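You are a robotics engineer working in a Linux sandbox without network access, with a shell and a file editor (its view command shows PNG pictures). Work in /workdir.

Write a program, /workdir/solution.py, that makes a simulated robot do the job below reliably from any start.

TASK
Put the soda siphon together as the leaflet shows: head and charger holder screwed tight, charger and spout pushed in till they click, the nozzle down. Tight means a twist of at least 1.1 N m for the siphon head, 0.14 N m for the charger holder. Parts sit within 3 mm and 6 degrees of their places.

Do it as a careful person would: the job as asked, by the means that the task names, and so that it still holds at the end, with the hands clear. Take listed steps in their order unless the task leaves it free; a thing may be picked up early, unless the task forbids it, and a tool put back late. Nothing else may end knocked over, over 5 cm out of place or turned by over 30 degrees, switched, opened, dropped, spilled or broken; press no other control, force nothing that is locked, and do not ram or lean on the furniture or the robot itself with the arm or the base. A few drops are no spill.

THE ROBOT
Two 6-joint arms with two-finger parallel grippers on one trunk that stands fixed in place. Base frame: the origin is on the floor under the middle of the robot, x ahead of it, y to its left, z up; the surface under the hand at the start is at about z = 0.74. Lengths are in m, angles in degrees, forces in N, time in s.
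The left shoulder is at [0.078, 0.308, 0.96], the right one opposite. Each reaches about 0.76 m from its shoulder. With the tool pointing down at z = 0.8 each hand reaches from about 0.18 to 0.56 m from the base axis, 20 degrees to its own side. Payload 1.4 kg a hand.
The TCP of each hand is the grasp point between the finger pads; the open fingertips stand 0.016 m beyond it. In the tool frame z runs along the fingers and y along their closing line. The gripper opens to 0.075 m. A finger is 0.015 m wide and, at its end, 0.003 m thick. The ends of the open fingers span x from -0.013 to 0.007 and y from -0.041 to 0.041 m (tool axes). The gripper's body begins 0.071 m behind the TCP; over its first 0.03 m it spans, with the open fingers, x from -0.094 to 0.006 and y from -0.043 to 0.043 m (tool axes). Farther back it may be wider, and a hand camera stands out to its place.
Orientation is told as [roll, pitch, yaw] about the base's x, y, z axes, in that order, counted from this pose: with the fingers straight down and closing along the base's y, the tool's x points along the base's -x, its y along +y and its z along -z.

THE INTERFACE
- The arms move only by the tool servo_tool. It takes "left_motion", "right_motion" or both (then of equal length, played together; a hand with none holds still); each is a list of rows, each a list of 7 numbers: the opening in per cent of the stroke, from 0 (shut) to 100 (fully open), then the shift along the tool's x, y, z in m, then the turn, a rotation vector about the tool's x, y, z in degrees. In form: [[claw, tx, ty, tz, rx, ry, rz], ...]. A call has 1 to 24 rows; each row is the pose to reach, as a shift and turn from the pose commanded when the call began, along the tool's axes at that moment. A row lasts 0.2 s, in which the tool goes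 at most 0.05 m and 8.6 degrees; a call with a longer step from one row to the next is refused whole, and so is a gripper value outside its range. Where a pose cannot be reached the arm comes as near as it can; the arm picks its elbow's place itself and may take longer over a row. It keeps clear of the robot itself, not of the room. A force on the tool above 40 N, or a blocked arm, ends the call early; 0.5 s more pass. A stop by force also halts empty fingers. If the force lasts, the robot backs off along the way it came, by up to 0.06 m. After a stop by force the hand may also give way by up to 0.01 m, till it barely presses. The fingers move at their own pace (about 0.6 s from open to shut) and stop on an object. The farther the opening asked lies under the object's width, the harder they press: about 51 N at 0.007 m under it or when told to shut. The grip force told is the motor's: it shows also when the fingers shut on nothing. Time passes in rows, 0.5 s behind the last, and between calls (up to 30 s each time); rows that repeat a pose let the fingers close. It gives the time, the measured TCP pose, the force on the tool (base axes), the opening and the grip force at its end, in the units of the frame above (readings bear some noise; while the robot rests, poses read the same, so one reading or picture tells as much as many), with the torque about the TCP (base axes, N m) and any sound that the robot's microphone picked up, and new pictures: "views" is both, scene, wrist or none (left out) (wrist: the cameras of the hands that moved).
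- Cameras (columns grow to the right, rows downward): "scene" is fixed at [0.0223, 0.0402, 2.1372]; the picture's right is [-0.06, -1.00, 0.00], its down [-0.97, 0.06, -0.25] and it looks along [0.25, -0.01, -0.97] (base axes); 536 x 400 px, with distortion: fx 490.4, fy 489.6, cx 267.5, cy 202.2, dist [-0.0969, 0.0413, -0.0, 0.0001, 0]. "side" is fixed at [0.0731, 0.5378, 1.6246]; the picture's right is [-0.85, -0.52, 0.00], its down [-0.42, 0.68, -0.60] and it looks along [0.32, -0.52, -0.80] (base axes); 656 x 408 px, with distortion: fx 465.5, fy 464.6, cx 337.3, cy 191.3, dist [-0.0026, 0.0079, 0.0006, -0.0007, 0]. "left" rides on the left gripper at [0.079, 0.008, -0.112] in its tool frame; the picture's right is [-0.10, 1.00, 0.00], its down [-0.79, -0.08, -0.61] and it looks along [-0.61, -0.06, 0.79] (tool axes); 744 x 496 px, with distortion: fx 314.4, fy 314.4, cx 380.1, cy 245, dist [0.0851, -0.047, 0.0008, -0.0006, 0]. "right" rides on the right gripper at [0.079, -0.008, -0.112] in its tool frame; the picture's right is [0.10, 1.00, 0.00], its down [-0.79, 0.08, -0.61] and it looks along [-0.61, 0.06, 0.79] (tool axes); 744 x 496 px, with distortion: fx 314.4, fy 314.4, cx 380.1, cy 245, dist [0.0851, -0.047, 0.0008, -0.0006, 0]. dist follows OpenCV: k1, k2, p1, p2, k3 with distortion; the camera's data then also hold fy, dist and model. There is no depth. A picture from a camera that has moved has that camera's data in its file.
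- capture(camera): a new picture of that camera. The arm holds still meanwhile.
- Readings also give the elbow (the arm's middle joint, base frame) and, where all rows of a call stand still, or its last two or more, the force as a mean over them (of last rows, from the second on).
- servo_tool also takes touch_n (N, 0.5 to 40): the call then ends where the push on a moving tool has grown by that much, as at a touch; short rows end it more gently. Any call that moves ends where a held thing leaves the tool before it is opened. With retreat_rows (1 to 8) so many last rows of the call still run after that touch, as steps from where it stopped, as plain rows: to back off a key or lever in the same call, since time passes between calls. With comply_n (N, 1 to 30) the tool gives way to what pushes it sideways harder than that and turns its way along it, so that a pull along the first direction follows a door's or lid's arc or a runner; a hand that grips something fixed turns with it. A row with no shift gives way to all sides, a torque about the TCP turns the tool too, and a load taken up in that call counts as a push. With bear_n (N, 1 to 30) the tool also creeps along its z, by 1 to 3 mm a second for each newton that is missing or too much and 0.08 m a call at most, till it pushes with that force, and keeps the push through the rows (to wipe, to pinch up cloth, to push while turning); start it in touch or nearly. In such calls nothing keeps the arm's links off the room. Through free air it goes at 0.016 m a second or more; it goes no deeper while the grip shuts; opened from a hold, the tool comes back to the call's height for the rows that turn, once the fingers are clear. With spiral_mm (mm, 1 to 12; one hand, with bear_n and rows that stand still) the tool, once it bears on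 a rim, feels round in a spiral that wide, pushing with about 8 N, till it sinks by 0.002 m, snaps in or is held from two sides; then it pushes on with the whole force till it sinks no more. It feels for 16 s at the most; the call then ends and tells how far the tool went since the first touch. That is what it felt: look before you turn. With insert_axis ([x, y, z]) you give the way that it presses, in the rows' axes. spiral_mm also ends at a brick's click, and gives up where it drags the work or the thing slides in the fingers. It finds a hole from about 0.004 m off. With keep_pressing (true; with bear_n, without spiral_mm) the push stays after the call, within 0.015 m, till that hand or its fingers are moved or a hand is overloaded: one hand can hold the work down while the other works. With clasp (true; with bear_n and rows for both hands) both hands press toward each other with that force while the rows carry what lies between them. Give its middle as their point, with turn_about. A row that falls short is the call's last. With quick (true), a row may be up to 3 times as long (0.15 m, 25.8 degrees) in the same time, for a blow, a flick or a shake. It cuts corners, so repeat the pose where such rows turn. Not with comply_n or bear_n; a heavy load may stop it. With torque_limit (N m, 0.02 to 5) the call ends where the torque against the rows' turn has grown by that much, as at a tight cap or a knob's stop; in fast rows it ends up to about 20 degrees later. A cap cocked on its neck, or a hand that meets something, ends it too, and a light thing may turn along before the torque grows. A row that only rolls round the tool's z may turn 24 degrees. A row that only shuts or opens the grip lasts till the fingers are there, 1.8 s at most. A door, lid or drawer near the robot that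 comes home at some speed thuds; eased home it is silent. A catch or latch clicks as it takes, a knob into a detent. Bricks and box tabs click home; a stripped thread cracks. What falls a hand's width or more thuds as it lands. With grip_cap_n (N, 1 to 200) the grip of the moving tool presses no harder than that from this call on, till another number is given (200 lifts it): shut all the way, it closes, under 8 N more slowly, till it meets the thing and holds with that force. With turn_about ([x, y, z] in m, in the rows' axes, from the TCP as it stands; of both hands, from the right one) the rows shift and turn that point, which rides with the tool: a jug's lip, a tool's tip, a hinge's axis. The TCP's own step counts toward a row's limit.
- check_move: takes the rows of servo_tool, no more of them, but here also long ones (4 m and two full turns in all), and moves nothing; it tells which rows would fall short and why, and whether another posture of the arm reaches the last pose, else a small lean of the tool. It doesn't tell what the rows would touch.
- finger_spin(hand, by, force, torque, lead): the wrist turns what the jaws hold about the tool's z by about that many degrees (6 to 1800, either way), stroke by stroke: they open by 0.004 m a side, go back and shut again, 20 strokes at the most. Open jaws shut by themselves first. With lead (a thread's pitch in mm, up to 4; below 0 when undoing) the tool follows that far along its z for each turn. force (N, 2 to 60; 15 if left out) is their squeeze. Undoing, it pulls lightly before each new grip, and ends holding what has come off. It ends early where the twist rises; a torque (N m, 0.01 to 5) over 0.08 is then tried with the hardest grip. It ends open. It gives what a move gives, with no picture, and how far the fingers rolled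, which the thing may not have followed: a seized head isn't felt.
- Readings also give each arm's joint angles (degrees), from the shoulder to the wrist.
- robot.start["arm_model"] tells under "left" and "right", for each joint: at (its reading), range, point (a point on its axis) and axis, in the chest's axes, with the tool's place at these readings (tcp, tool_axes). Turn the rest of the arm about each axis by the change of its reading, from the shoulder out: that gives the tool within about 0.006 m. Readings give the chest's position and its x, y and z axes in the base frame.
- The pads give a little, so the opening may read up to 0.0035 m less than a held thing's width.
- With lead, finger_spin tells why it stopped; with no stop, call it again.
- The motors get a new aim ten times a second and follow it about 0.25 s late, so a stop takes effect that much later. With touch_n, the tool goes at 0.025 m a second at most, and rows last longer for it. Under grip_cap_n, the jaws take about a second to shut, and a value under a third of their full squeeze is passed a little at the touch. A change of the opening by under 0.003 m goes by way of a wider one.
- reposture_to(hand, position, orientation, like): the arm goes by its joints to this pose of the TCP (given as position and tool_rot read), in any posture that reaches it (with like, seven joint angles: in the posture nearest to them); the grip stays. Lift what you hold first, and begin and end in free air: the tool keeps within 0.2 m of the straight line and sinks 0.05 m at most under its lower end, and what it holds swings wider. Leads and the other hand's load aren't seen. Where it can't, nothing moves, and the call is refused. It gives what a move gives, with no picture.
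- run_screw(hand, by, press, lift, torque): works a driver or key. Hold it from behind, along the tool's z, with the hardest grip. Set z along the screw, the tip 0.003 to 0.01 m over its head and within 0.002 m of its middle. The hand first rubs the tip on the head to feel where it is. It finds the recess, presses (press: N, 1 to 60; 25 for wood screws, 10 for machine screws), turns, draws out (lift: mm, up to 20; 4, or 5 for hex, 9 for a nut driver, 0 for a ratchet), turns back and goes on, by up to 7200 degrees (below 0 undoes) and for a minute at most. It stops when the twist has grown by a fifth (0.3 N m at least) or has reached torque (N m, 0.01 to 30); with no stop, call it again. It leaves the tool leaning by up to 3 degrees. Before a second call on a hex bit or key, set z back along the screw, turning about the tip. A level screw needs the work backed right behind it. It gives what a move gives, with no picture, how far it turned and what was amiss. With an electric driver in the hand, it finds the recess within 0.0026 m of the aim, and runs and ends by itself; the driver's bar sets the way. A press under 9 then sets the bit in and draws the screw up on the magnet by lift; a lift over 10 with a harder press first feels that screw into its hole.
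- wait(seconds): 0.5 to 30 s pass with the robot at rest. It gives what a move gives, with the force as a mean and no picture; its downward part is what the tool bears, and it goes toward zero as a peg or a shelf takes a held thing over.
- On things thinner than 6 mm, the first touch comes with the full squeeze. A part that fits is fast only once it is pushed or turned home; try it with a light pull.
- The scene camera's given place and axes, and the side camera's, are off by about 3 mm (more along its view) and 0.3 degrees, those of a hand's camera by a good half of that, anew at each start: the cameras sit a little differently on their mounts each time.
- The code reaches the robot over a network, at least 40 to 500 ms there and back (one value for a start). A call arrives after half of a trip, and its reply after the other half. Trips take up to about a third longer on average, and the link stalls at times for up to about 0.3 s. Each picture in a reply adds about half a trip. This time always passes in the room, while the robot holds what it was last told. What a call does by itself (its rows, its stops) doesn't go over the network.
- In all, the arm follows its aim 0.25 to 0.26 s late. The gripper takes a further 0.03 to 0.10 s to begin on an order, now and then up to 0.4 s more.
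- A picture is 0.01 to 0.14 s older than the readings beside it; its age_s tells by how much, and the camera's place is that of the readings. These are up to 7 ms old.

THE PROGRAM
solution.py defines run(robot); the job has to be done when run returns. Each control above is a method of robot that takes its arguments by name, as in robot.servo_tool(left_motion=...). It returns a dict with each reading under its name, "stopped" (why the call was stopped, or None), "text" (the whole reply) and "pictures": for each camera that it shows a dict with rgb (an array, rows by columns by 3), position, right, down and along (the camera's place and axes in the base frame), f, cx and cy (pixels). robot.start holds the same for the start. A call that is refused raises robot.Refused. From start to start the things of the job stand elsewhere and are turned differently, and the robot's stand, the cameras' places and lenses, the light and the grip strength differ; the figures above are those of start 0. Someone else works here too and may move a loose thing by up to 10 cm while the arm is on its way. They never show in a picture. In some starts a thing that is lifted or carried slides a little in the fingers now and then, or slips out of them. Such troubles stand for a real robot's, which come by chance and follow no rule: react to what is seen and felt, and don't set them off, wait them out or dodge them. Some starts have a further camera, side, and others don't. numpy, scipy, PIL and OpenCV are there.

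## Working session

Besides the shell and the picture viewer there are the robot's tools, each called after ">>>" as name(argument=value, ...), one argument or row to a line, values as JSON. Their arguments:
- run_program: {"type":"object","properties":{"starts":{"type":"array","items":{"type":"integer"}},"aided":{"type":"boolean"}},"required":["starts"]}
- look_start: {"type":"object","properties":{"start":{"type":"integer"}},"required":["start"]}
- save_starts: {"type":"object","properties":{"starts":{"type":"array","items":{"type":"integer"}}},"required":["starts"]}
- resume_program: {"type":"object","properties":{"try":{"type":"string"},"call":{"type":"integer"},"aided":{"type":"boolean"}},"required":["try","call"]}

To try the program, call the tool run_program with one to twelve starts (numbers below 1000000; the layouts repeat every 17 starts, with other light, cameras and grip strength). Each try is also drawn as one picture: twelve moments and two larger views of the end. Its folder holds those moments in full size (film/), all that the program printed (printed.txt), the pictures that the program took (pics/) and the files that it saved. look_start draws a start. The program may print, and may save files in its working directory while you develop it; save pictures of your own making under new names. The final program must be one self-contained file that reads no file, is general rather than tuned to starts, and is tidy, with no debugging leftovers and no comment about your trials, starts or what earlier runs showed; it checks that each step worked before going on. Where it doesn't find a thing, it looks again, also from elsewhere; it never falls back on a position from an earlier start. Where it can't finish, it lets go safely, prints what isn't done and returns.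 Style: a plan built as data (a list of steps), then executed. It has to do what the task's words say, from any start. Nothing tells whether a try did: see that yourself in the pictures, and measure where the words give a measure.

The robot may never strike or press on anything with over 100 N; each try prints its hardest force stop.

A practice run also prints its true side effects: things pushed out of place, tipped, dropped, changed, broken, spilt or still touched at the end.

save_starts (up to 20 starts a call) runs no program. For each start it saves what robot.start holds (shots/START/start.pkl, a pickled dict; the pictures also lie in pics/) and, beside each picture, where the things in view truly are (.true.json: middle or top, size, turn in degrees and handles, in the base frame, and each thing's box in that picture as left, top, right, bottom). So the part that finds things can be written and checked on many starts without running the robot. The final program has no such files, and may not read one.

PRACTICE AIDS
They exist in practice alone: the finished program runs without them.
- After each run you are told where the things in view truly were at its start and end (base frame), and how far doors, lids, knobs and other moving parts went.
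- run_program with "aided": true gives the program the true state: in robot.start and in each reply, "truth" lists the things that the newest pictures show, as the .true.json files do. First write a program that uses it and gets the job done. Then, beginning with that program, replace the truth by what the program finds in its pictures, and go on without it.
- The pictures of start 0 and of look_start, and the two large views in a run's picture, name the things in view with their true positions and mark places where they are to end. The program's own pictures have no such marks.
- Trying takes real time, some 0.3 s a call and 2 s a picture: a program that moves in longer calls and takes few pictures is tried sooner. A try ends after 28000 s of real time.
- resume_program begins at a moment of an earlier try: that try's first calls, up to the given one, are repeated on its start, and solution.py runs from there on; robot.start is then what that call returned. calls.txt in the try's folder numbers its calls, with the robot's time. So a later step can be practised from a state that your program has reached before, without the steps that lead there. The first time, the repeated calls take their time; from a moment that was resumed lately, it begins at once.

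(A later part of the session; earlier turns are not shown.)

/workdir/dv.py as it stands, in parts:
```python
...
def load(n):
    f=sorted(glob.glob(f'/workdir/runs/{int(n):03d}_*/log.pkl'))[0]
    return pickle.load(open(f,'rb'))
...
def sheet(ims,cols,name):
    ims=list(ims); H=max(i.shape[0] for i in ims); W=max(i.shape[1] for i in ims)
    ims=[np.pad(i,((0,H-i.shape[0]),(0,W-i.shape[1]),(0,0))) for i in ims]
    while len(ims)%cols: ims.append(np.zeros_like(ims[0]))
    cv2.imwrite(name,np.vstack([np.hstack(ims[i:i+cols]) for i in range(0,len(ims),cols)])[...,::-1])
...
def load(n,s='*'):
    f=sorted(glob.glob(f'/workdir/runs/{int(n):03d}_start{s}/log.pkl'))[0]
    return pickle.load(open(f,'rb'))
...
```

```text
truly, at the start (base frame, m): siphon foot middle [0.364, -0.025, 0.751], turned -167.0 degrees; siphon bottle middle [0.482, 0.119, 0.822], turned 11.0 degrees; neck sleeve middle [0.265, -0.057, 0.768], turned 164.0 degrees; riser tube middle [0.513, -0.473, 0.75], turned -177.0 degrees; head gasket middle [0.276, 0.126, 0.743], turned -23.0 degrees; siphon head middle [0.46, -0.204, 0.774], turned -73.0 degrees; siphon spout middle [0.351, -0.302, 0.778], turned -90.0 degrees; soda charger middle [0.347, -0.11, 0.772], turned 10.0 degrees; charger holder middle [0.232, -0.269, 0.777], turned -88.0 degrees; drying block middle [0.349, -0.252, 0.76], turned -90.0 degrees; leaflet middle [0.644, -0.12, 0.873], turned -90.0 degrees; garnish tin middle [0.245, -0.64, 0.752], turned -90.0 degrees; gold strainer lid middle [0.365, 0.38, 0.764], turned -90.0 degrees
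truly, at the end (base frame, m): siphon foot middle [0.364, -0.025, 0.751], turned -167.0 degrees; siphon bottle middle [0.482, 0.119, 0.822], turned 11.0 degrees; neck sleeve middle [0.265, -0.057, 0.768], turned 164.0 degrees; riser tube middle [0.513, -0.473, 0.75], turned -177.0 degrees; head gasket middle [0.276, 0.126, 0.743], turned -23.0 degrees; siphon head middle [0.46, -0.204, 0.774], turned -73.0 degrees; siphon spout middle [0.351, -0.302, 0.778], turned -90.0 degrees; soda charger middle [0.347, -0.11, 0.772], turned 10.0 degrees; charger holder middle [0.232, -0.269, 0.777], turned -88.0 degrees; drying block middle [0.349, -0.252, 0.76], turned -90.0 degrees; gold strainer lid middle [0.365, 0.38, 0.764], turned -90.0 degrees; ice block middle [0.26, 0.42, 0.757], turned -96.0 degrees; gold shaker tin middle [0.365, 0.485, 0.795], turned -90.0 degrees; ice dish middle [0.26, 0.45, 0.744], turned -90.0 degrees; ice block middle [0.26, 0.48, 0.757], turned -82.0 degrees; gold shaker cap middle [0.46, 0.38, 0.751], turned -90.0 degrees
 t 1.9 [0.2526, -0.3187, 0.9901] [0.2, -1.0, -0.1] F [3.5, 1.1, 3.1] T [0.04, -0.07, -0.11] w 0.0748 0.1 q [-4.8, -8.4, 0.0, 109.9, 77.5, 89.7, -4.7] None
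 t 3.9 [0.3726, -0.331, 0.9884] [-0.5, -10.2, -0.2] F [-5.3, 1.4, -2.7] T [-0.04, 0.05, -0.05] w 0.0748 0.0 q [-5.1, 9.4, 0.0, 91.6, 68.8, 89.6, -4.9] None
 t 6.3 [0.379, -0.1774, 0.9871] [-0.1, -14.8, 29.9] F [-6.3, -2.4, -3.0] T [-0.06, 0.05, -0.05] w 0.0748 0.1 q [21.0, 11.1, 0.0, 89.9, 64.3, 87.9, -8.6] None
 t 7.8 [0.3083, -0.1359, 0.9869] [1.4, -6.2, 18.1] F [4.4, 3.4, 2.4] T [0.1, -0.09, 0.02] w 0.0748 0.1 q [31.5, 9.0, 0.0, 92.6, 72.1, 90.1, 13.4] None
 t 10.2 [0.2586, -0.2984, 0.9965] [-1.0, -0.1, -2.4] F [3.5, 1.3, 2.4] T [0.0, -0.04, -0.03] w 0.0748 0.1 q [0.6, -6.4, 0.0, 106.8, 79.5, 91.0, 3.0] None
 t 13.3 [0.2554, 0.3226, 0.9878] [0.5, 0.5, 0.5] F [1.4, 0.1, -0.3] T [0.11, -0.05, 0.05] w 0.075 0.0 q [-5.2, -6.5, 0.0, 109.1, 77.9, 90.5, -4.7] None
 t 15.4 [0.3716, 0.3289, 0.9936] [-0.3, -12.0, 0.0] F [-2.1, 0.0, -0.3] T [0.08, 0.03, 0.03] w 0.075 0.0 q [-5.3, 7.5, 0.0, 92.7, 67.9, 88.6, -5.2] None
 t 17.6 [0.3741, 0.1699, 0.9878] [-0.1, -14.8, -29.5] F [-5.4, 2.0, -2.5] T [0.01, 0.03, 0.08] w 0.075 0.1 q [22.4, 10.7, 0.0, 90.3, 64.2, 88.1, -6.8] None
 t 19.7 [0.2693, 0.1283, 0.9877] [-0.2, -0.4, -11.2] F [3.2, -0.1, 0.0] T [-0.04, -0.01, -0.06] w 0.075 0.1 q [35.5, 7.9, 0.0, 94.3, 77.4, 90.0, 24.3] None
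 t 22.0 [0.2708, 0.2992, 0.9907] [0.2, -0.8, 0.5] F [4.4, -0.7, 1.0] T [0.01, -0.05, 0.05] w 0.075 0.1 q [0.2, -4.5, 0.0, 106.3, 77.3, 90.2, 0.7] None

start 5: the program ran to its end; ended at 20 s after 10 calls; force stops 0; side effects: none; picture: runs/006_start5/film.png
truly, at the start (base frame, m): siphon foot middle [0.409, 0.031, 0.751], turned -72.0 degrees; siphon bottle middle [0.534, 0.123, 0.822], turned 100.0 degrees; neck sleeve middle [0.36, -0.153, 0.768], turned -111.0 degrees; riser tube middle [0.274, -0.19, 0.75], turned -162.0 degrees; head gasket middle [0.29, 0.146, 0.743], turned -115.0 degrees; siphon head middle [0.277, -0.017, 0.774], turned 13.0 degrees; siphon spout middle [0.342, -0.32, 0.778], turned -90.0 degrees; soda charger middle [0.306, -0.136, 0.772], turned 157.0 degrees; charger holder middle [0.258, -0.379, 0.777], turned 77.0 degrees; drying block middle [0.34, -0.27, 0.76], turned -90.0 degrees; gold strainer lid middle [0.365, 0.43, 0.764], turned -90.0 degrees; ice block middle [0.26, 0.47, 0.757], turned -96.0 degrees; gold shaker tin middle [0.365, 0.535, 0.795], turned -90.0 degrees; ice dish middle [0.26, 0.5, 0.744], turned -90.0 degrees; ice block middle [0.26, 0.53, 0.757], turned -82.0 degrees; gold shaker cap middle [0.46, 0.43, 0.751], turned -90.0 degrees
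truly, at the end (base frame, m): siphon foot middle [0.409, 0.031, 0.751], turned -72.0 degrees; siphon bottle middle [0.534, 0.123, 0.822], turned 100.0 degrees; neck sleeve middle [0.36, -0.153, 0.768], turned -111.0 degrees; riser tube middle [0.274, -0.19, 0.75], turned -162.0 degrees; head gasket middle [0.29, 0.146, 0.743], turned -115.0 degrees; siphon head middle [0.277, -0.017, 0.774], turned 13.0 degrees; siphon spout middle [0.342, -0.32, 0.778], turned -90.0 degrees; soda charger middle [0.306, -0.136, 0.772], turned 157.0 degrees; charger holder middle [0.258, -0.379, 0.777], turned 77.0 degrees; drying block middle [0.34, -0.27, 0.76], turned -90.0 degrees; gold strainer lid middle [0.365, 0.43, 0.764], turned -90.0 degrees; ice block middle [0.26, 0.47, 0.757], turned -96.0 degrees; ice dish middle [0.26, 0.5, 0.744], turned -90.0 degrees; gold shaker tin middle [0.365, 0.535, 0.795], turned -90.0 degrees; ice block middle [0.26, 0.53, 0.757], turned -82.0 degrees; gold shaker cap middle [0.46, 0.43, 0.751], turned -90.0 degrees
 t 1.9 [0.2569, -0.3155, 0.9905] [0.2, -0.8, -0.2] F [3.6, 0.9, 1.7] T [-0.01, -0.07, -0.05] w 0.0752 0.0 q [-3.9, -7.3, 0.0, 108.9, 77.7, 89.8, -3.7] None
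 t 3.9 [0.3677, -0.3302, 0.9856] [-0.6, -10.3, -0.1] F [-4.8, 2.2, -2.6] T [-0.01, 0.08, -0.08] w 0.0752 0.1 q [-5.1, 8.2, 0.0, 93.6, 67.9, 89.7, -4.9] None
 t 6.0 [0.3782, -0.1784, 0.9919] [0.0, -15.1, 29.6] F [-5.2, -2.4, -3.7] T [-0.06, 0.09, -0.03] w 0.0752 0.1 q [20.9, 10.7, 0.0, 89.4, 64.9, 87.8, -8.4] None
 t 8.0 [0.2703, -0.1264, 0.9858] [0.4, -0.9, 11.5] F [5.6, 2.8, 2.1] T [0.02, -0.05, 0.04] w 0.0752 0.0 q [35.7, 7.8, 0.0, 94.8, 76.4, 90.0, 24.2] None
 t 10.2 [0.2695, -0.3012, 0.9951] [-0.4, -0.2, -1.2] F [2.6, 0.8, 1.4] T [-0.02, -0.08, -0.02] w 0.0752 0.0 q [-0.2, -4.2, 0.0, 105.2, 78.8, 90.4, 1.0] None
 t 11.9 [0.2546, 0.3205, 0.9917] [0.3, -0.7, -0.3] F [3.7, 0.5, 1.3] T [0.01, -0.05, -0.05] w 0.0751 0.1 q [-4.6, -7.7, 0.0, 109.0, 78.0, 90.2, -4.9] None
 t 13.9 [0.3706, 0.3298, 0.9869] [0.0, -10.6, 0.0] F [-5.8, -0.9, -3.0] T [0.05, 0.02, -0.04] w 0.0751 0.0 q [-5.3, 8.5, 0.0, 93.0, 68.0, 89.0, -5.1] None
 t 16.1 [0.3782, 0.1734, 0.9934] [0.2, -15.2, -29.0] F [-6.5, 3.2, -3.3] T [0.02, 0.05, 0.08] w 0.0751 0.1 q [21.8, 11.0, 0.0, 88.8, 65.1, 88.3, -7.0] None
 t 18.1 [0.2703, 0.1277, 0.9849] [-0.6, -0.5, -11.3] F [3.5, -1.2, 0.9] T [-0.08, -0.03, -0.06] w 0.0751 0.0 q [35.3, 7.9, 0.0, 95.0, 76.4, 89.6, 24.1] None
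 t 20.2 [0.2691, 0.3033, 0.9901] [0.3, -0.4, 1.0] F [4.6, -0.1, 2.4] T [0.03, -0.06, 0.04] w 0.0751 0.0 q [-0.8, -4.5, 0.0, 106.6, 77.5, 90.3, 0.3] None

start 6: the program ran to its end; ended at 22 s after 10 calls; force stops 0; side effects: none; picture: runs/006_start6/film.png
truly, at the start (base frame, m): siphon foot middle [0.455, 0.031, 0.751], turned 145.0 degrees; siphon bottle middle [0.417, 0.171, 0.822], turned 57.0 degrees; neck sleeve middle [0.276, 0.137, 0.768], turned -176.0 degrees; riser tube middle [0.282, -0.057, 0.75], turned 32.0 degrees; head gasket middle [0.476, 0.332, 0.743], turned -158.0 degrees; siphon head middle [0.345, -0.35, 0.774], turned -166.0 degrees; siphon spout middle [0.432, -0.193, 0.778], turned -80.0 degrees; soda charger middle [0.494, -0.269, 0.772], turned 72.0 degrees; charger holder middle [0.504, -0.117, 0.777], turned 13.0 degrees; drying block middle [0.421, -0.145, 0.76], turned -80.0 degrees; leaflet middle [0.64, 0.007, 0.873], turned -89.0 degrees; gold strainer lid middle [0.365, 0.48, 0.764], turned -90.0 degrees
truly, at the end (base frame, m): siphon foot middle [0.455, 0.031, 0.751], turned 145.0 degrees; siphon bottle middle [0.417, 0.171, 0.822], turned 57.0 degrees; neck sleeve middle [0.276, 0.137, 0.768], turned -176.0 degrees; riser tube middle [0.282, -0.057, 0.75], turned 32.0 degrees; head gasket middle [0.476, 0.332, 0.743], turned -158.0 degrees; siphon head middle [0.345, -0.35, 0.774], turned -166.0 degrees; siphon spout middle [0.432, -0.193, 0.778], turned -80.0 degrees; soda charger middle [0.494, -0.269, 0.772], turned 72.0 degrees; charger holder middle [0.504, -0.117, 0.777], turned 13.0 degrees; gold strainer lid middle [0.365, 0.48, 0.764], turned -90.0 degrees; ice block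 middle [0.26, 0.52, 0.757], turned -96.0 degrees; drying block middle [0.421, -0.145, 0.76], turned -80.0 degrees; garnish tin middle [0.245, -0.54, 0.752], turned -90.0 degrees; ice dish middle [0.26, 0.55, 0.744], turned -90.0 degrees; gold shaker cap middle [0.46, 0.48, 0.751], turned -90.0 degrees; gold shaker tin middle [0.365, 0.585, 0.795], turned -90.0 degrees
 t 2.5 [0.2577, -0.3192, 0.9922] [-0.5, -0.5, -0.4] F [4.3, 0.0, 2.5] T [-0.05, -0.07, -0.03] w 0.0751 0.1 q [-4.3, -6.9, 0.0, 108.2, 78.1, 90.5, -3.9] None
 t 4.5 [0.3678, -0.3304, 0.9847] [0.0, -10.4, 0.1] F [-4.3, 1.9, -2.6] T [-0.04, 0.02, -0.04] w 0.0751 0.0 q [-5.4, 8.1, 0.0, 94.0, 67.6, 89.0, -5.4] None
 t 6.6 [0.3754, -0.1714, 0.9916] [0.0, -15.5, 29.7] F [-6.0, -1.8, -3.8] T [-0.04, 0.05, -0.07] w 0.0751 0.0 q [22.1, 10.3, 0.0, 90.0, 64.3, 88.0, -7.3] None
 t 8.6 [0.2708, -0.1259, 0.989] [0.3, -0.8, 11.1] F [4.2, 2.8, 2.4] T [0.09, -0.05, 0.08] w 0.0751 0.0 q [35.8, 8.1, 0.0, 93.7, 77.3, 90.1, 24.7] None
 t 10.8 [0.2695, -0.305, 0.9919] [-0.4, -0.5, -1.2] F [4.7, 0.0, 2.2] T [-0.04, -0.08, -0.01] w 0.0751 0.0 q [-1.0, -4.4, 0.0, 106.1, 77.9, 90.4, 0.2] None
 t 13.1 [0.2523, 0.3181, 0.9915] [-0.1, 0.8, 0.6] F [4.2, -0.5, 1.6] T [0.01, 0.07, 0.08] w 0.0753 0.0 q [-4.5, -6.9, 0.0, 108.6, 79.1, 89.9, -4.0] None
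 t 15.1 [0.3703, 0.3289, 0.9895] [0.5, -11.9, -0.3] F [-6.0, -1.5, -3.0] T [0.04, 0.04, 0.06] w 0.0753 0.0 q [-4.9, 7.2, 0.0, 93.9, 67.0, 89.4, -5.1] None
 t 17.3 [0.3812, 0.1731, 0.9933] [0.1, -15.2, -29.4] F [-5.5, 1.6, -3.3] T [0.01, 0.07, 0.06] w 0.0753 0.0 q [21.6, 11.7, 0.0, 87.9, 65.3, 88.1, -7.6] None
 t 19.4 [0.27, 0.1274, 0.9859] [-0.6, -0.7, -11.6] F [5.1, -2.6, 1.8] T [-0.07, -0.05, -0.08] w 0.0753 0.0 q [35.5, 7.7, 0.0, 94.9, 76.5, 89.8, 24.0] None
 t 21.6 [0.2698, 0.3038, 0.9912] [0.3, -0.4, 1.0] F [4.4, -0.8, 0.8] T [-0.02, -0.04, 0.04] w 0.0753 0.1 q [-0.9, -4.3, 0.0, 106.2, 77.7, 90.3, 0.1] None

start 7: the program ran to its end; ended at 20 s after 10 calls; force stops 0; side effects: none; picture: runs/006_start7/film.png
truly, at the start (base frame, m): siphon foot middle [0.49, 0.238, 0.751], turned 0.0 degrees; siphon bottle middle [0.423, 0.108, 0.822], turned 120.0 degrees; neck sleeve middle [0.236, 0.137, 0.768], turned -34.0 degrees; riser tube middle [0.283, -0.057, 0.75], turned -145.0 degrees; head gasket middle [0.25, 0.032, 0.743], turned -14.0 degrees; siphon head middle [0.39, -0.007, 0.774], turned 91.0 degrees; siphon spout middle [0.342, -0.27, 0.778], turned -90.0 degrees; soda charger middle [0.416, -0.138, 0.772], turned -41.0 degrees; charger holder middle [0.254, -0.191, 0.777], turned -71.0 degrees; drying block middle [0.34, -0.22, 0.76], turned -90.0 degrees; gold strainer lid middle [0.365, 0.48, 0.764], turned -90.0 degrees; gold shaker cap middle [0.46, 0.48, 0.751], turned -90.0 degrees; leaflet middle [0.644, -0.02, 0.873], turned -90.0 degrees; ice block middle [0.26, 0.52, 0.757], turned -96.0 degrees; ice dish middle [0.26, 0.55, 0.744], turned -90.0 degrees; gold shaker tin middle [0.365, 0.585, 0.795], turned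 -90.0 degrees
truly, at the end (base frame, m): siphon foot middle [0.49, 0.238, 0.751], turned 0.0 degrees; siphon bottle middle [0.423, 0.108, 0.822], turned 120.0 degrees; neck sleeve middle [0.236, 0.137, 0.768], turned -34.0 degrees; riser tube middle [0.283, -0.057, 0.75], turned -145.0 degrees; head gasket middle [0.25, 0.032, 0.743], turned -14.0 degrees; siphon head middle [0.39, -0.007, 0.774], turned 91.0 degrees; siphon spout middle [0.342, -0.27, 0.778], turned -90.0 degrees; soda charger middle [0.416, -0.138, 0.772], turned -41.0 degrees; charger holder middle [0.254, -0.191, 0.777], turned -71.0 degrees; drying block middle [0.34, -0.22, 0.76], turned -90.0 degrees; gold strainer lid middle [0.365, 0.48, 0.764], turned -90.0 degrees; ice block middle [0.26, 0.52, 0.757], turned -96.0 degrees; garnish tin middle [0.245, -0.54, 0.752], turned -90.0 degrees; ice dish middle [0.26, 0.55, 0.744], turned -90.0 degrees; gold shaker cap middle [0.46, 0.48, 0.751], turned -90.0 degrees; gold shaker tin middle [0.365, 0.585, 0.795], turned -90.0 degrees
 t 2.7 [0.2559, -0.321, 0.9892] [0.0, -0.5, -0.5] F [2.6, -0.7, 2.4] T [-0.03, -0.04, -0.08] w 0.075 0.0 q [-5.1, -7.2, 0.0, 109.2, 77.6, 90.0, -4.6] None
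 t 4.5 [0.3662, -0.3295, 0.9895] [-0.5, -10.7, 0.0] F [-4.7, 0.7, -2.7] T [-0.02, 0.07, -0.11] w 0.075 0.1 q [-5.0, 7.4, 0.0, 93.7, 68.2, 89.5, -4.9] None
 t 6.5 [0.38, -0.1725, 0.9926] [0.1, -15.2, 29.9] F [-4.9, -2.7, -2.8] T [-0.03, 0.04, -0.1] w 0.075 0.0 q [21.7, 11.5, 0.0, 88.4, 65.1, 87.8, -8.0] None
 t 8.3 [0.2702, -0.1231, 0.9844] [0.5, -0.5, 11.2] F [5.1, 2.6, 2.1] T [0.12, 0.03, 0.09] w 0.075 0.1 q [36.0, 8.5, 0.0, 94.4, 76.4, 89.7, 24.9] None
 t 10.5 [0.2703, -0.3037, 0.9941] [-0.3, -0.4, -1.0] F [4.1, -0.6, 1.7] T [0.02, -0.02, -0.1] w 0.075 0.1 q [-0.8, -4.2, 0.0, 105.3, 78.5, 90.3, 0.2] None
 t 12.2 [0.2557, 0.3214, 0.9886] [0.6, -0.7, 0.3] F [2.4, 0.1, 2.7] T [0.06, -0.05, 0.04] w 0.075 0.1 q [-4.8, -7.5, 0.0, 109.5, 77.2, 90.5, -4.5] None
 t 14.1 [0.3657, 0.3262, 0.9879] [-0.3, -10.3, 0.1] F [-5.7, -1.0, -3.7] T [0.05, 0.04, 0.06] w 0.075 0.0 q [-4.9, 7.7, 0.0, 93.7, 68.4, 88.8, -4.7] None
 t 16.2 [0.3818, 0.1772, 0.9923] [0.1, -15.2, -29.7] F [-5.1, 1.2, -2.5] T [0.02, 0.04, 0.09] w 0.075 0.2 q [20.9, 11.4, 0.0, 88.5, 65.0, 87.8, -8.5] None
 t 18.1 [0.2698, 0.1234, 0.9889] [-0.3, -0.8, -11.1] F [4.9, -2.3, 2.0] T [-0.11, -0.04, -0.09] w 0.075 0.0 q [36.2, 8.2, 0.0, 93.6, 77.3, 90.1, 25.1] None
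 t 20.4 [0.2697, 0.3027, 0.9899] [0.7, -0.2, 0.8] F [4.8, -0.6, 1.5] T [0.01, -0.02, 0.07] w 0.075 0.0 q [-0.3, -4.2, 0.0, 106.3, 77.6, 90.7, 0.6] None

start 8: the program ran to its end; ended at 23 s after 10 calls; force stops 0; side effects: none; picture: runs/006_start8/film.png
truly, at the start (base frame, m): siphon foot middle [0.465, -0.149, 0.751], turned -87.0 degrees; siphon bottle middle [0.495, 0.149, 0.822], turned 68.0 degrees; neck sleeve middle [0.409, 0.018, 0.768], turned -153.0 degrees; riser tube middle [0.304, -0.101, 0.75], turned 74.0 degrees; head gasket middle [0.367, 0.087, 0.743], turned 47.0 degrees; siphon head middle [0.44, -0.288, 0.774], turned 72.0 degrees; siphon spout middle [0.325, -0.382, 0.778], turned -65.0 degrees; soda charger middle [0.48, -0.413, 0.772], turned -57.0 degrees; charger holder middle [0.322, -0.212, 0.777], turned 28.0 degrees; drying block middle [0.302, -0.337, 0.76], turned -65.0 degrees; leaflet middle [0.644, -0.12, 0.873], turned -90.0 degrees; garnish tin middle [0.245, -0.64, 0.752], turned -90.0 degrees; gold strainer lid middle [0.365, 0.38, 0.764], turned -90.0 degrees; ice block middle [0.26, 0.42, 0.757], turned -96.0 degrees; gold shaker cap middle [0.46, 0.38, 0.751], turned -90.0 degrees
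truly, at the end (base frame, m): siphon foot middle [0.465, -0.149, 0.751], turned -87.0 degrees; siphon bottle middle [0.495, 0.149, 0.822], turned 68.0 degrees; neck sleeve middle [0.409, 0.018, 0.768], turned -153.0 degrees; riser tube middle [0.304, -0.101, 0.75], turned 74.0 degrees; head gasket middle [0.367, 0.087, 0.743], turned 47.0 degrees; siphon head middle [0.44, -0.288, 0.774], turned 72.0 degrees; siphon spout middle [0.325, -0.382, 0.778], turned -65.0 degrees; soda charger middle [0.48, -0.413, 0.772], turned -57.0 degrees; charger holder middle [0.322, -0.212, 0.777], turned 28.0 degrees; drying block middle [0.302, -0.337, 0.76], turned -65.0 degrees; gold strainer lid middle [0.365, 0.38, 0.764], turned -90.0 degrees; ice block middle [0.26, 0.42, 0.757], turned -96.0 degrees; gold shaker tin middle [0.365, 0.485, 0.795], turned -90.0 degrees; ice dish middle [0.26, 0.45, 0.744], turned -90.0 degrees; ice block middle [0.26, 0.48, 0.757], turned -82.0 degrees; gold shaker cap middle [0.46, 0.38, 0.751], turned -90.0 degrees
 t 1.7 [0.256, -0.3151, 0.9929] [0.4, -1.0, -0.1] F [2.6, 0.5, 2.1] T [0.06, -0.07, -0.03] w 0.0749 0.0 q [-4.0, -7.8, 0.0, 108.7, 78.1, 89.6, -3.8] None
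 t 3.9 [0.3669, -0.3316, 0.9843] [-0.5, -10.1, -0.2] F [-5.5, 2.3, -2.4] T [0.0, 0.03, -0.09] w 0.0749 0.0 q [-5.4, 8.1, 0.0, 94.0, 67.8, 89.5, -5.2] None
 t 6.2 [0.3813, -0.177, 0.9902] [-0.5, -15.2, 29.6] F [-4.8, -2.0, -2.8] T [-0.07, 0.05, -0.09] w 0.0749 0.2 q [21.2, 11.3, 0.0, 89.2, 64.5, 88.3, -8.1] None
 t 7.9 [0.2778, -0.1269, 0.9885] [0.9, -1.9, 13.9] F [4.5, 2.5, 1.9] T [0.07, -0.05, 0.02] w 0.0749 0.1 q [35.1, 8.2, 0.0, 93.6, 76.1, 89.9, 21.2] None
 t 10.3 [0.2644, -0.3023, 0.9932] [-0.3, -0.3, -2.4] F [3.7, -1.1, 1.7] T [0.0, -0.07, -0.12] w 0.0749 0.0 q [-0.8, -5.4, 0.0, 106.7, 78.4, 90.3, 1.7] None
 t 13.2 [0.253, 0.3232, 0.9883] [0.3, 0.1, 0.3] F [3.6, 0.6, 0.7] T [0.05, -0.07, 0.08] w 0.0749 0.0 q [-5.4, -7.4, 0.0, 109.6, 77.8, 90.3, -5.1] None
 t 15.4 [0.371, 0.3296, 0.9921] [0.0, -11.3, -0.1] F [-5.2, -0.3, -2.0] T [0.04, 0.07, 0.01] w 0.0749 0.0 q [-5.2, 8.0, 0.0, 92.4, 68.4, 89.0, -5.2] None
 t 17.8 [0.3804, 0.1684, 0.9911] [0.2, -15.5, -29.7] F [-5.5, 2.0, -2.3] T [0.02, 0.06, 0.04] w 0.0749 0.1 q [22.4, 11.6, 0.0, 88.6, 64.5, 88.2, -7.0] None
 t 20.0 [0.2692, 0.1283, 0.9865] [-0.2, -0.1, -11.2] F [5.6, -3.1, 1.1] T [-0.02, -0.02, -0.1] w 0.0749 0.1 q [35.5, 8.1, 0.0, 94.5, 77.3, 89.9, 24.3] None
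 t 22.4 [0.2671, 0.2996, 0.9935] [0.4, -0.4, 1.1] F [3.4, -0.4, 1.7] T [0.04, -0.07, 0.06] w 0.0749 0.2 q [0.2, -5.0, 0.0, 106.3, 78.3, 90.4, 1.2] None

start 9: the program ran to its end; ended at 20 s after 10 calls; force stops 0; side effects: none; picture: runs/006_start9/film.png
truly, at the start (base frame, m): siphon foot middle [0.353, -0.092, 0.751], turned -178.0 degrees; siphon bottle middle [0.427, 0.233, 0.822], turned 85.0 degrees; neck sleeve middle [0.356, 0.059, 0.768], turned 2.0 degrees; riser tube middle [0.474, 0.074, 0.75], turned 96.0 degrees; head gasket middle [0.452, 0.011, 0.743], turned -97.0 degrees; siphon head middle [0.501, -0.13, 0.774], turned -139.0 degrees; siphon spout middle [0.392, -0.32, 0.778], turned -90.0 degrees; soda charger middle [0.494, -0.406, 0.772], turned 161.0 degrees; charger holder middle [0.327, -0.415, 0.777], turned 116.0 degrees; ice block middle [0.31, 0.47, 0.757], turned -96.0 degrees; drying block middle [0.39, -0.27, 0.76], turned -90.0 degrees; gold strainer lid middle [0.415, 0.43, 0.764], turned -90.0 degrees; ice dish middle [0.31, 0.5, 0.744], turned -90.0 degrees; ice block middle [0.31, 0.53, 0.757], turned -82.0 degrees; gold shaker tin middle [0.415, 0.535, 0.795], turned -90.0 degrees; gold shaker cap middle [0.51, 0.43, 0.751], turned -90.0 degrees
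truly, at the end (base frame, m): siphon foot middle [0.353, -0.092, 0.751], turned -178.0 degrees; siphon bottle middle [0.427, 0.233, 0.822], turned 85.0 degrees; neck sleeve middle [0.356, 0.059, 0.768], turned 2.0 degrees; riser tube middle [0.474, 0.074, 0.75], turned 96.0 degrees; head gasket middle [0.452, 0.011, 0.743], turned -97.0 degrees; siphon head middle [0.501, -0.13, 0.774], turned -139.0 degrees; siphon spout middle [0.392, -0.32, 0.778], turned -90.0 degrees; soda charger middle [0.494, -0.406, 0.772], turned 161.0 degrees; charger holder middle [0.327, -0.415, 0.777], turned 116.0 degrees; drying block middle [0.39, -0.27, 0.76], turned -90.0 degrees; ice block middle [0.31, 0.47, 0.757], turned -96.0 degrees; gold strainer lid middle [0.415, 0.43, 0.764], turned -90.0 degrees; ice dish middle [0.31, 0.5, 0.744], turned -90.0 degrees; ice block middle [0.31, 0.53, 0.757], turned -82.0 degrees; gold shaker tin middle [0.415, 0.535, 0.795], turned -90.0 degrees; gold shaker cap middle [0.51, 0.43, 0.751], turned -90.0 degrees
 t 1.7 [0.2511, -0.32, 0.983] [0.2, 0.8, -0.3] F [-1.3, 1.7, -2.8] T [0.04, -0.06, -0.06] w 0.0749 0.0 q [-5.0, -7.2, 0.0, 110.7, 77.2, 89.9, -4.8] None
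 t 3.6 [0.3714, -0.3294, 0.9961] [-0.9, -11.8, 0.6] F [-5.5, 0.5, -3.2] T [-0.09, 0.09, 0.04] w 0.0749 0.0 q [-4.8, 7.6, 0.0, 91.9, 68.7, 89.8, -5.3] None
 t 5.8 [0.3788, -0.1747, 0.9924] [-0.1, -15.2, 29.0] F [-6.0, -2.0, -3.6] T [-0.05, 0.07, -0.08] w 0.0749 0.0 q [21.5, 11.0, 0.0, 89.0, 64.9, 88.1, -7.2] None
 t 7.7 [0.2699, -0.1236, 0.9911] [0.7, -1.2, 11.5] F [4.0, 2.7, 1.8] T [0.04, -0.02, 0.05] w 0.0749 0.0 q [36.1, 7.7, 0.0, 93.6, 77.2, 89.9, 24.6] None
 t 10.1 [0.272, -0.3004, 0.9887] [-0.1, 0.0, -1.4] F [4.5, 1.2, 1.1] T [-0.03, -0.06, -0.11] w 0.0749 0.0 q [-0.2, -3.5, 0.0, 106.0, 77.5, 90.1, 1.1] None
 t 11.8 [0.2591, 0.3227, 0.9892] [0.1, -0.6, -0.3] F [3.5, 1.7, 1.6] T [-0.01, -0.05, -0.08] w 0.0751 0.0 q [-5.3, -6.6, 0.0, 108.6, 77.4, 90.0, -5.6] None
 t 13.7 [0.3623, 0.3292, 0.9883] [0.6, -10.7, 0.0] F [-4.0, 0.2, -3.2] T [0.11, 0.05, -0.02] w 0.0751 0.0 q [-5.0, 6.6, 0.0, 94.9, 67.9, 89.6, -4.9] None
 t 15.8 [0.3844, 0.1709, 0.9944] [-0.1, -15.6, -29.3] F [-5.9, 2.2, -2.6] T [0.05, 0.0, 0.05] w 0.0751 0.1 q [21.6, 12.2, 0.0, 87.1, 65.3, 87.9, -7.3] None
 t 17.8 [0.2694, 0.1262, 0.985] [-0.6, -0.1, -10.9] F [5.5, -3.3, 1.7] T [-0.06, -0.04, -0.05] w 0.0751 0.1 q [35.5, 8.2, 0.0, 94.6, 76.8, 89.5, 24.6] None
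 t 19.9 [0.2657, 0.3011, 0.9939] [0.0, -0.6, 0.8] F [3.3, 1.1, 3.0] T [-0.01, -0.05, 0.04] w 0.0751 0.1 q [-0.4, -5.4, 0.0, 106.5, 78.3, 90.0, 0.4] None

start 10: the program ran to its end; ended at 21 s after 10 calls; force stops 0; side effects: none; picture: runs/006_start10/film.png
truly, at the start (base frame, m): siphon foot middle [0.361, 0.085, 0.751], turned 22.0 degrees; siphon bottle middle [0.492, 0.141, 0.822], turned 92.0 degrees; neck sleeve middle [0.396, 0.19, 0.768], turned -155.0 degrees; riser tube middle [0.495, 0.04, 0.75], turned -43.0 degrees; head gasket middle [0.44, 0.304, 0.743], turned 43.0 degrees; siphon head middle [0.47, -0.118, 0.774], turned -6.0 degrees; siphon spout middle [0.362, -0.187, 0.778], turned -63.0 degrees; soda charger middle [0.443, -0.287, 0.772], turned -155.0 degrees; charger holder middle [0.531, -0.214, 0.777], turned 125.0 degrees; garnish tin middle [0.245, -0.49, 0.752], turned -90.0 degrees; syrup flask middle [0.316, -0.575, 0.751], turned -93.0 degrees; gin flask middle [0.176, -0.574, 0.751], turned -86.0 degrees; blue pizza box inner wall middle [0.245, -0.684, 0.741], turned to 0.0 degrees (shut 90.0, open 0.0); drying block middle [0.337, -0.143, 0.76], turned -63.0 degrees; blue pizza box wall top middle [0.245, -0.712, 0.741], turned to -0.0 degrees (shut 90.0, open 0.0); leaflet middle [0.641, 0.037, 0.873], turned -90.0 degrees
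truly, at the end (base frame, m): siphon foot middle [0.361, 0.085, 0.751], turned 22.0 degrees; siphon bottle middle [0.492, 0.141, 0.822], turned 92.0 degrees; neck sleeve middle [0.396, 0.19, 0.768], turned -155.0 degrees; riser tube middle [0.495, 0.04, 0.75], turned -43.0 degrees; head gasket middle [0.44, 0.304, 0.743], turned 43.0 degrees; siphon head middle [0.47, -0.118, 0.774], turned -6.0 degrees; siphon spout middle [0.362, -0.187, 0.778], turned -63.0 degrees; soda charger middle [0.443, -0.287, 0.772], turned -155.0 degrees; charger holder middle [0.531, -0.214, 0.777], turned 125.0 degrees; drying block middle [0.337, -0.143, 0.76], turned -63.0 degrees; garnish tin middle [0.245, -0.49, 0.752], turned -90.0 degrees; gold strainer lid middle [0.365, 0.53, 0.764], turned -90.0 degrees; ice block middle [0.26, 0.57, 0.757], turned -96.0 degrees; syrup flask middle [0.316, -0.575, 0.751], turned -93.0 degrees; gold shaker cap middle [0.46, 0.53, 0.751], turned -90.0 degrees; gin flask middle [0.176, -0.574, 0.751], turned -86.0 degrees
truly, parts that move: blue pizza box inner wall turns from 90 (shut) to 0 (open) degrees: 0 at the start, 0 to 0 on the way, 0 at the end; blue pizza box wall top turns from 90 (shut) to 0 (open) degrees: -0 at the start, -0 to -0 on the way, -0 at the end
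 t 1.9 [0.2554, -0.3228, 0.992] [-0.3, -0.2, 0.4] F [3.2, -1.3, 1.2] T [-0.04, -0.05, 0.06] w 0.0747 0.0 q [-5.2, -7.1, 0.0, 108.5, 78.4, 90.3, -5.5] None
 t 3.8 [0.3662, -0.3325, 0.9885] [-0.4, -11.0, -0.1] F [-4.7, -0.2, -2.5] T [-0.07, 0.11, 0.0] w 0.0747 0.1 q [-5.6, 7.2, 0.0, 94.1, 67.7, 89.4, -5.4] None
 t 5.9 [0.3818, -0.1724, 0.9916] [-0.1, -15.2, 29.0] F [-4.8, -1.7, -3.2] T [-0.05, 0.08, -0.06] w 0.0747 0.0 q [21.7, 11.8, 0.0, 88.2, 64.8, 88.2, -7.1] None
 t 7.8 [0.2715, -0.1248, 0.9853] [0.9, -0.7, 11.4] F [3.5, 2.8, 1.6] T [0.04, -0.01, 0.09] w 0.0747 0.0 q [35.5, 8.2, 0.0, 94.5, 76.3, 89.5, 24.2] None
 t 10.1 [0.2661, -0.2953, 0.9925] [-0.1, -0.2, -1.1] F [4.6, 0.2, 1.4] T [0.01, -0.05, -0.1] w 0.0747 0.0 q [1.0, -4.9, 0.0, 106.4, 78.3, 90.1, 2.0] None
 t 12.3 [0.2549, 0.3203, 0.9893] [-0.2, -0.5, 0.4] F [2.8, 0.3, 1.2] T [0.0, -0.09, 0.04] w 0.0748 0.1 q [-5.1, -7.4, 0.0, 109.3, 77.7, 89.7, -4.7] None
 t 14.2 [0.3692, 0.3286, 0.9905] [0.5, -10.9, 0.0] F [-3.9, -0.2, -2.7] T [0.04, 0.06, 0.0] w 0.0748 0.1 q [-4.9, 8.0, 0.0, 92.8, 68.4, 89.5, -4.8] None
 t 16.4 [0.3792, 0.174, 0.9922] [0.2, -14.9, -29.6] F [-5.0, 2.5, -3.1] T [0.08, 0.02, 0.04] w 0.0748 0.1 q [21.6, 11.5, 0.0, 88.4, 65.3, 88.1, -7.7] None
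 t 18.4 [0.2705, 0.1276, 0.9875] [-0.7, -0.4, -11.4] F [4.8, -2.1, 1.3] T [-0.08, -0.03, -0.03] w 0.0748 0.1 q [35.3, 8.0, 0.0, 94.2, 77.1, 89.5, 23.9] None
 t 20.6 [0.267, 0.3003, 0.9909] [-0.1, -0.5, 1.0] F [4.0, -0.4, 1.2] T [-0.03, -0.04, 0.05] w 0.0748 0.1 q [-0.3, -5.1, 0.0, 106.9, 77.7, 89.9, 0.7] None

start 11: the program ran to its end; ended at 22 s after 10 calls; force stops 0; side effects: none; picture: runs/006_start11/film.png
truly, at the start (base frame, m): siphon foot middle [0.22, -0.098, 0.751], turned 108.0 degrees; siphon bottle middle [0.213, 0.127, 0.822], turned 163.0 degrees; neck sleeve middle [0.325, -0.073, 0.768], turned 138.0 degrees; riser tube middle [0.433, -0.106, 0.75], turned -30.0 degrees; head gasket middle [0.342, 0.176, 0.743], turned -55.0 degrees; siphon head middle [0.418, -0.339, 0.774], turned 25.0 degrees; siphon spout middle [0.224, -0.312, 0.778], turned -110.0 degrees; soda charger middle [0.327, -0.368, 0.772], turned 6.0 degrees; charger holder middle [0.263, -0.464, 0.777], turned -57.0 degrees; drying block middle [0.24, -0.264, 0.76], turned -110.0 degrees; leaflet middle [0.594, -0.12, 0.873], turned -90.0 degrees; garnish tin middle [0.195, -0.64, 0.752], turned -90.0 degrees; syrup flask middle [0.265, -0.726, 0.751], turned -93.0 degrees; gold strainer lid middle [0.315, 0.38, 0.764], turned -90.0 degrees
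truly, at the end (base frame, m): siphon foot middle [0.22, -0.098, 0.751], turned 108.0 degrees; siphon bottle middle [0.213, 0.127, 0.822], turned 163.0 degrees; neck sleeve middle [0.325, -0.073, 0.768], turned 138.0 degrees; riser tube middle [0.433, -0.106, 0.75], turned -30.0 degrees; head gasket middle [0.342, 0.176, 0.743], turned -55.0 degrees; siphon head middle [0.418, -0.339, 0.774], turned 25.0 degrees; siphon spout middle [0.224, -0.312, 0.778], turned -110.0 degrees; soda charger middle [0.327, -0.368, 0.772], turned 6.0 degrees; charger holder middle [0.263, -0.464, 0.777], turned -57.0 degrees; drying block middle [0.24, -0.264, 0.76], turned -110.0 degrees; gold strainer lid middle [0.315, 0.38, 0.764], turned -90.0 degrees; ice block middle [0.21, 0.42, 0.757], turned -96.0 degrees; gold shaker tin middle [0.315, 0.485, 0.795], turned -90.0 degrees; gold shaker cap middle [0.41, 0.38, 0.751], turned -90.0 degrees; ice dish middle [0.21, 0.45, 0.744], turned -90.0 degrees; ice block middle [0.21, 0.48, 0.757], turned -82.0 degrees
 t 1.5 [0.2509, -0.3201, 0.9865] [0.6, 0.3, 0.4] F [1.1, -2.0, -1.6] T [0.05, -0.05, 0.05] w 0.075 0.1 q [-5.2, -7.6, 0.0, 110.3, 77.7, 89.5, -5.5] None
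 t 3.6 [0.3725, -0.3312, 0.995] [-0.6, -11.6, -0.1] F [-5.2, -0.2, -3.7] T [0.03, 0.06, 0.05] w 0.075 0.1 q [-5.2, 8.1, 0.0, 91.6, 68.8, 89.6, -5.0] None
 t 6.0 [0.381, -0.1725, 0.9887] [-0.6, -14.9, 29.2] F [-5.6, -1.8, -2.0] T [-0.05, 0.07, -0.05] w 0.075 0.1 q [21.9, 11.8, 0.0, 88.7, 64.6, 88.7, -7.1] None
 t 7.5 [0.3181, -0.1416, 0.987] [1.2, -6.6, 19.4] F [5.2, 1.8, 1.7] T [0.08, -0.05, 0.03] w 0.075 0.0 q [30.0, 10.0, 0.0, 91.4, 72.0, 90.0, 10.6] None
 t 9.9 [0.2647, -0.3003, 0.9937] [-0.5, -0.5, -2.0] F [3.7, 0.6, 2.1] T [0.0, -0.03, -0.06] w 0.075 0.0 q [-0.1, -5.4, 0.0, 106.6, 78.4, 90.5, 1.9] None
 t 13.0 [0.2532, 0.3215, 0.9885] [0.8, 0.0, 0.8] F [3.5, -0.8, 1.2] T [0.05, -0.03, 0.03] w 0.0751 0.0 q [-4.8, -7.4, 0.0, 109.6, 77.8, 90.8, -4.0] None
 t 15.1 [0.3698, 0.3277, 0.9921] [-0.2, -11.0, 0.0] F [-5.7, -1.4, -2.3] T [0.04, 0.05, 0.03] w 0.0751 0.0 q [-5.0, 7.9, 0.0, 92.4, 68.7, 88.9, -5.0] None
 t 17.4 [0.3785, 0.1735, 0.9911] [-0.1, -15.4, -29.8] F [-5.5, 1.7, -2.4] T [0.06, 0.02, 0.07] w 0.0751 0.0 q [21.6, 10.8, 0.0, 89.5, 64.4, 87.8, -7.9] None
 t 19.5 [0.2705, 0.1239, 0.9855] [-0.6, -0.7, -11.4] F [4.4, -3.5, 1.0] T [-0.07, -0.02, -0.05] w 0.0751 0.0 q [36.0, 8.3, 0.0, 94.3, 76.5, 89.8, 24.6] None
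 t 22.0 [0.2693, 0.3029, 0.993] [0.3, -0.5, 1.2] F [3.3, 0.3, 1.3] T [-0.01, -0.05, 0.05] w 0.0751 0.0 q [-0.7, -4.5, 0.0, 105.9, 78.1, 90.3, 0.5] None

start 12: the program ran to its end; ended at 24 s after 10 calls; force stops 0; side effects: none; picture: runs/006_start12/film.png
truly, at the start (base frame, m): siphon foot middle [0.367, 0.061, 0.751], turned 56.0 degrees; siphon bottle middle [0.322, 0.281, 0.822], turned 61.0 degrees; neck sleeve middle [0.415, 0.174, 0.768], turned 78.0 degrees; riser tube middle [0.22, -0.171, 0.75], turned 12.0 degrees; head gasket middle [0.206, 0.267, 0.743], turned 169.0 degrees; siphon head middle [0.405, -0.139, 0.774], turned 59.0 degrees; siphon spout middle [0.284, -0.182, 0.778], turned -92.0 degrees; soda charger middle [0.253, 0.006, 0.772], turned -38.0 degrees; charger holder middle [0.301, -0.309, 0.777], turned 121.0 degrees; drying block middle [0.283, -0.132, 0.76], turned -92.0 degrees; leaflet middle [0.594, 0.03, 0.873], turned -90.0 degrees; garnish tin middle [0.195, -0.49, 0.752], turned -90.0 degrees; gold strainer lid middle [0.315, 0.53, 0.764], turned -90.0 degrees
truly, at the end (base frame, m): siphon foot middle [0.367, 0.061, 0.751], turned 56.0 degrees; siphon bottle middle [0.322, 0.281, 0.822], turned 61.0 degrees; neck sleeve middle [0.415, 0.174, 0.768], turned 78.0 degrees; riser tube middle [0.22, -0.171, 0.75], turned 12.0 degrees; head gasket middle [0.206, 0.267, 0.743], turned 169.0 degrees; siphon head middle [0.405, -0.139, 0.774], turned 59.0 degrees; siphon spout middle [0.284, -0.182, 0.778], turned -92.0 degrees; soda charger middle [0.253, 0.006, 0.772], turned -38.0 degrees; charger holder middle [0.301, -0.309, 0.777], turned 121.0 degrees; drying block middle [0.283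, -0.132, 0.76], turned -92.0 degrees; garnish tin middle [0.195, -0.49, 0.752], turned -90.0 degrees; gold strainer lid middle [0.315, 0.53, 0.764], turned -90.0 degrees; gold shaker cap middle [0.41, 0.53, 0.751], turned -90.0 degrees; ice block middle [0.21, 0.57, 0.757], turned -96.0 degrees; syrup flask middle [0.265, -0.576, 0.751], turned -93.0 degrees; gold shaker tin middle [0.315, 0.635, 0.795], turned -90.0 degrees
truly, parts that move: blue pizza box inner wall turns from 90 (shut) to 0 (open) degrees: 0 at the start, 0 to 0 on the way, 0 at the end
 t 2.6 [0.2547, -0.3208, 0.9905] [-0.7, -0.3, -0.4] F [4.9, 0.6, 2.5] T [-0.06, -0.01, -0.04] w 0.075 0.0 q [-4.6, -7.4, 0.0, 109.1, 77.9, 90.7, -4.2] None
 t 4.8 [0.37, -0.3272, 0.988] [0.2, -10.9, 0.1] F [-2.6, 0.8, -1.6] T [-0.07, 0.07, -0.05] w 0.075 0.0 q [-4.9, 8.0, 0.0, 93.3, 67.8, 88.8, -5.0] None
 t 7.4 [0.3792, -0.1734, 0.9934] [0.0, -15.6, 29.6] F [-6.0, -1.7, -2.7] T [-0.02, 0.02, -0.06] w 0.075 0.1 q [21.5, 10.9, 0.0, 88.9, 64.8, 87.8, -7.8] None
 t 9.6 [0.2702, -0.1271, 0.9855] [0.2, -0.2, 11.1] F [5.6, 2.7, 1.4] T [0.04, -0.01, 0.05] w 0.075 0.1 q [35.5, 8.3, 0.0, 94.4, 77.0, 89.9, 24.4] None
 t 12.1 [0.2683, -0.3026, 0.9931] [-0.4, -0.4, -1.0] F [4.7, 0.6, 2.2] T [-0.01, -0.06, -0.03] w 0.075 0.1 q [-0.5, -4.6, 0.0, 106.0, 78.3, 90.4, 0.5] None
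 t 14.5 [0.2557, 0.3205, 0.9905] [0.7, -0.6, 0.4] F [4.1, 0.6, 2.4] T [0.07, -0.02, 0.09] w 0.0749 0.0 q [-4.5, -7.4, 0.0, 109.0, 77.8, 90.7, -4.1] None
 t 16.8 [0.3674, 0.3278, 0.9873] [-0.1, -10.5, -0.1] F [-6.1, -2.3, -2.3] T [0.05, 0.08, 0.05] w 0.0749 0.0 q [-5.0, 7.9, 0.0, 93.5, 68.1, 89.0, -5.0] None
 t 19.2 [0.3802, 0.1733, 0.9925] [0.1, -15.3, -29.7] F [-6.2, 1.9, -3.0] T [0.06, 0.03, 0.05] w 0.0749 0.1 q [21.6, 11.3, 0.0, 88.6, 64.9, 87.9, -7.9] None
 t 21.5 [0.2714, 0.1256, 0.9876] [-0.7, -0.5, -10.9] F [5.8, -2.2, 2.1] T [-0.08, -0.01, -0.07] w 0.0749 0.1 q [35.4, 8.3, 0.0, 93.8, 77.1, 89.5, 24.6] None
 t 23.9 [0.2685, 0.3015, 0.9917] [0.1, -0.7, 0.8] F [3.8, -0.7, 2.5] T [-0.04, -0.06, 0.02] w 0.0749 0.0 q [-0.5, -4.9, 0.0, 106.5, 77.7, 90.1, 0.4] None
```

```bash
cd /workdir; python3 -c "
from dv import *
for s in (4,8,11):
    st,log=load(6,s); print(s,log[3][3]['text'][:700]); print(st['left_position'],st['left_elbow'],st['left_tool_rot'],st['pictures']['scene']['position'])
st,log=load(6,4)
sheet([o['pictures'][h]['rgb'][::-1,::-1][::1,::1] for n,t,k,o in log for h in o.get('pictures',{})],3,'v/a.png')
im=cv2.imread('v/a.png'); cv2.imwrite('v/a.png',cv2.resize(im,None,fx=0.8,fy=0.8,interpolation=cv2.INTER_AREA))
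"
```

```text
4 clock: 7.8
left_position: [0.2722, 0.006, 0.9593]
left_tool_rot: [0.0, -0.4, -0.7]
left_force: [0.7, 0.8, 0.3]
left_ft_torque: [0.03, 0.01, 0.0]
left_width: 0.075
left_grip_force: 0.0
left_joint angles: [49.1, 26.3, 0.0, 76.7, 76.7, 90.3, 48.4]
left_elbow: [0.1524, 0.1965, 1.1981]
right_position: [0.3083, -0.1359, 0.9869]
right_tool_rot: [1.4, -6.2, 18.1]
right_force: [4.4, 3.4, 2.4]
right_ft_torque: [0.1, -0.09, 0.02]
right_width: 0.0748
right_grip_force: 0.1
right_joint angles: [31.5, 9.0, 0.0, 92.6, 72.1, 90.1, 13.4]
right_elbow: [0.1132, -0.2677, 1.2201]
right hand out of reach, approached as far as the arm can: row 3 (row 3: the arm would meet the other arm; short by 0.006 m and 1.0 deg
[0.2726, 0.0057, 0.9593] [0.1524, 0.1965, 1.1981] [-0.1, -0.5, -0.7] [-0.2067 -1.3354  1.1986]
8 clock: 7.9
left_position: [0.2685, 0.032, 0.9596]
left_tool_rot: [-0.6, 0.1, -0.7]
left_force: [-0.3, -0.6, -0.3]
left_ft_torque: [0.0, 0.04, 0.01]
left_width: 0.0749
left_grip_force: 0.0
left_joint angles: [46.6, 21.1, 0.0, 84.2, 74.4, 89.6, 45.8]
left_elbow: [0.1397, 0.2154, 1.2064]
right_position: [0.2778, -0.1269, 0.9885]
right_tool_rot: [0.9, -1.9, 13.9]
right_force: [4.5, 2.5, 1.9]
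right_ft_torque: [0.07, -0.05, 0.02]
right_width: 0.0749
right_grip_force: 0.1
right_joint angles: [35.1, 8.2, 0.0, 93.6, 76.1, 89.9, 21.2]
right_elbow: [0.1075, -0.2672, 1.2209]
right hand out of reach, approached as far as the arm can: row 4 (row 4: the arm would meet the other arm; short by 0.008 m and 2.
[0.2686, 0.0321, 0.9596] [0.1397, 0.2154, 1.2064] [-0.6, 0.1, -0.7] [-0.0647 -1.1572  1.3297]
11 clock: 7.5
left_position: [0.2726, -0.0075, 0.9593]
left_tool_rot: [-0.1, -0.7, -0.9]
left_force: [0.6, 0.5, 0.6]
left_ft_torque: [-0.02, -0.02, -0.02]
left_width: 0.0751
left_grip_force: 0.1
left_joint angles: [50.4, 28.7, 0.0, 73.1, 77.6, 90.4, 49.6]
left_elbow: [0.1523, 0.1875, 1.189]
right_position: [0.3181, -0.1416, 0.987]
right_tool_rot: [1.2, -6.6, 19.4]
right_force: [5.2, 1.8, 1.7]
right_ft_torque: [0.08, -0.05, 0.03]
right_width: 0.075
right_grip_force: 0.0
right_joint angles: [30.0, 10.0, 0.0, 91.4, 72.0, 90.0, 10.6]
right_elbow: [0.1158, -0.2672, 1.2225]
right hand out of reach, approached as far as the arm can: row 3 (row 3: the arm would meet the other arm; short by 0.017 m and 
[0.2727, -0.0074, 0.9593] [0.1543, 0.1881, 1.1953] [-0.1, -0.7, -0.8] [ 0.0815 -0.9604  1.067 ]
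```

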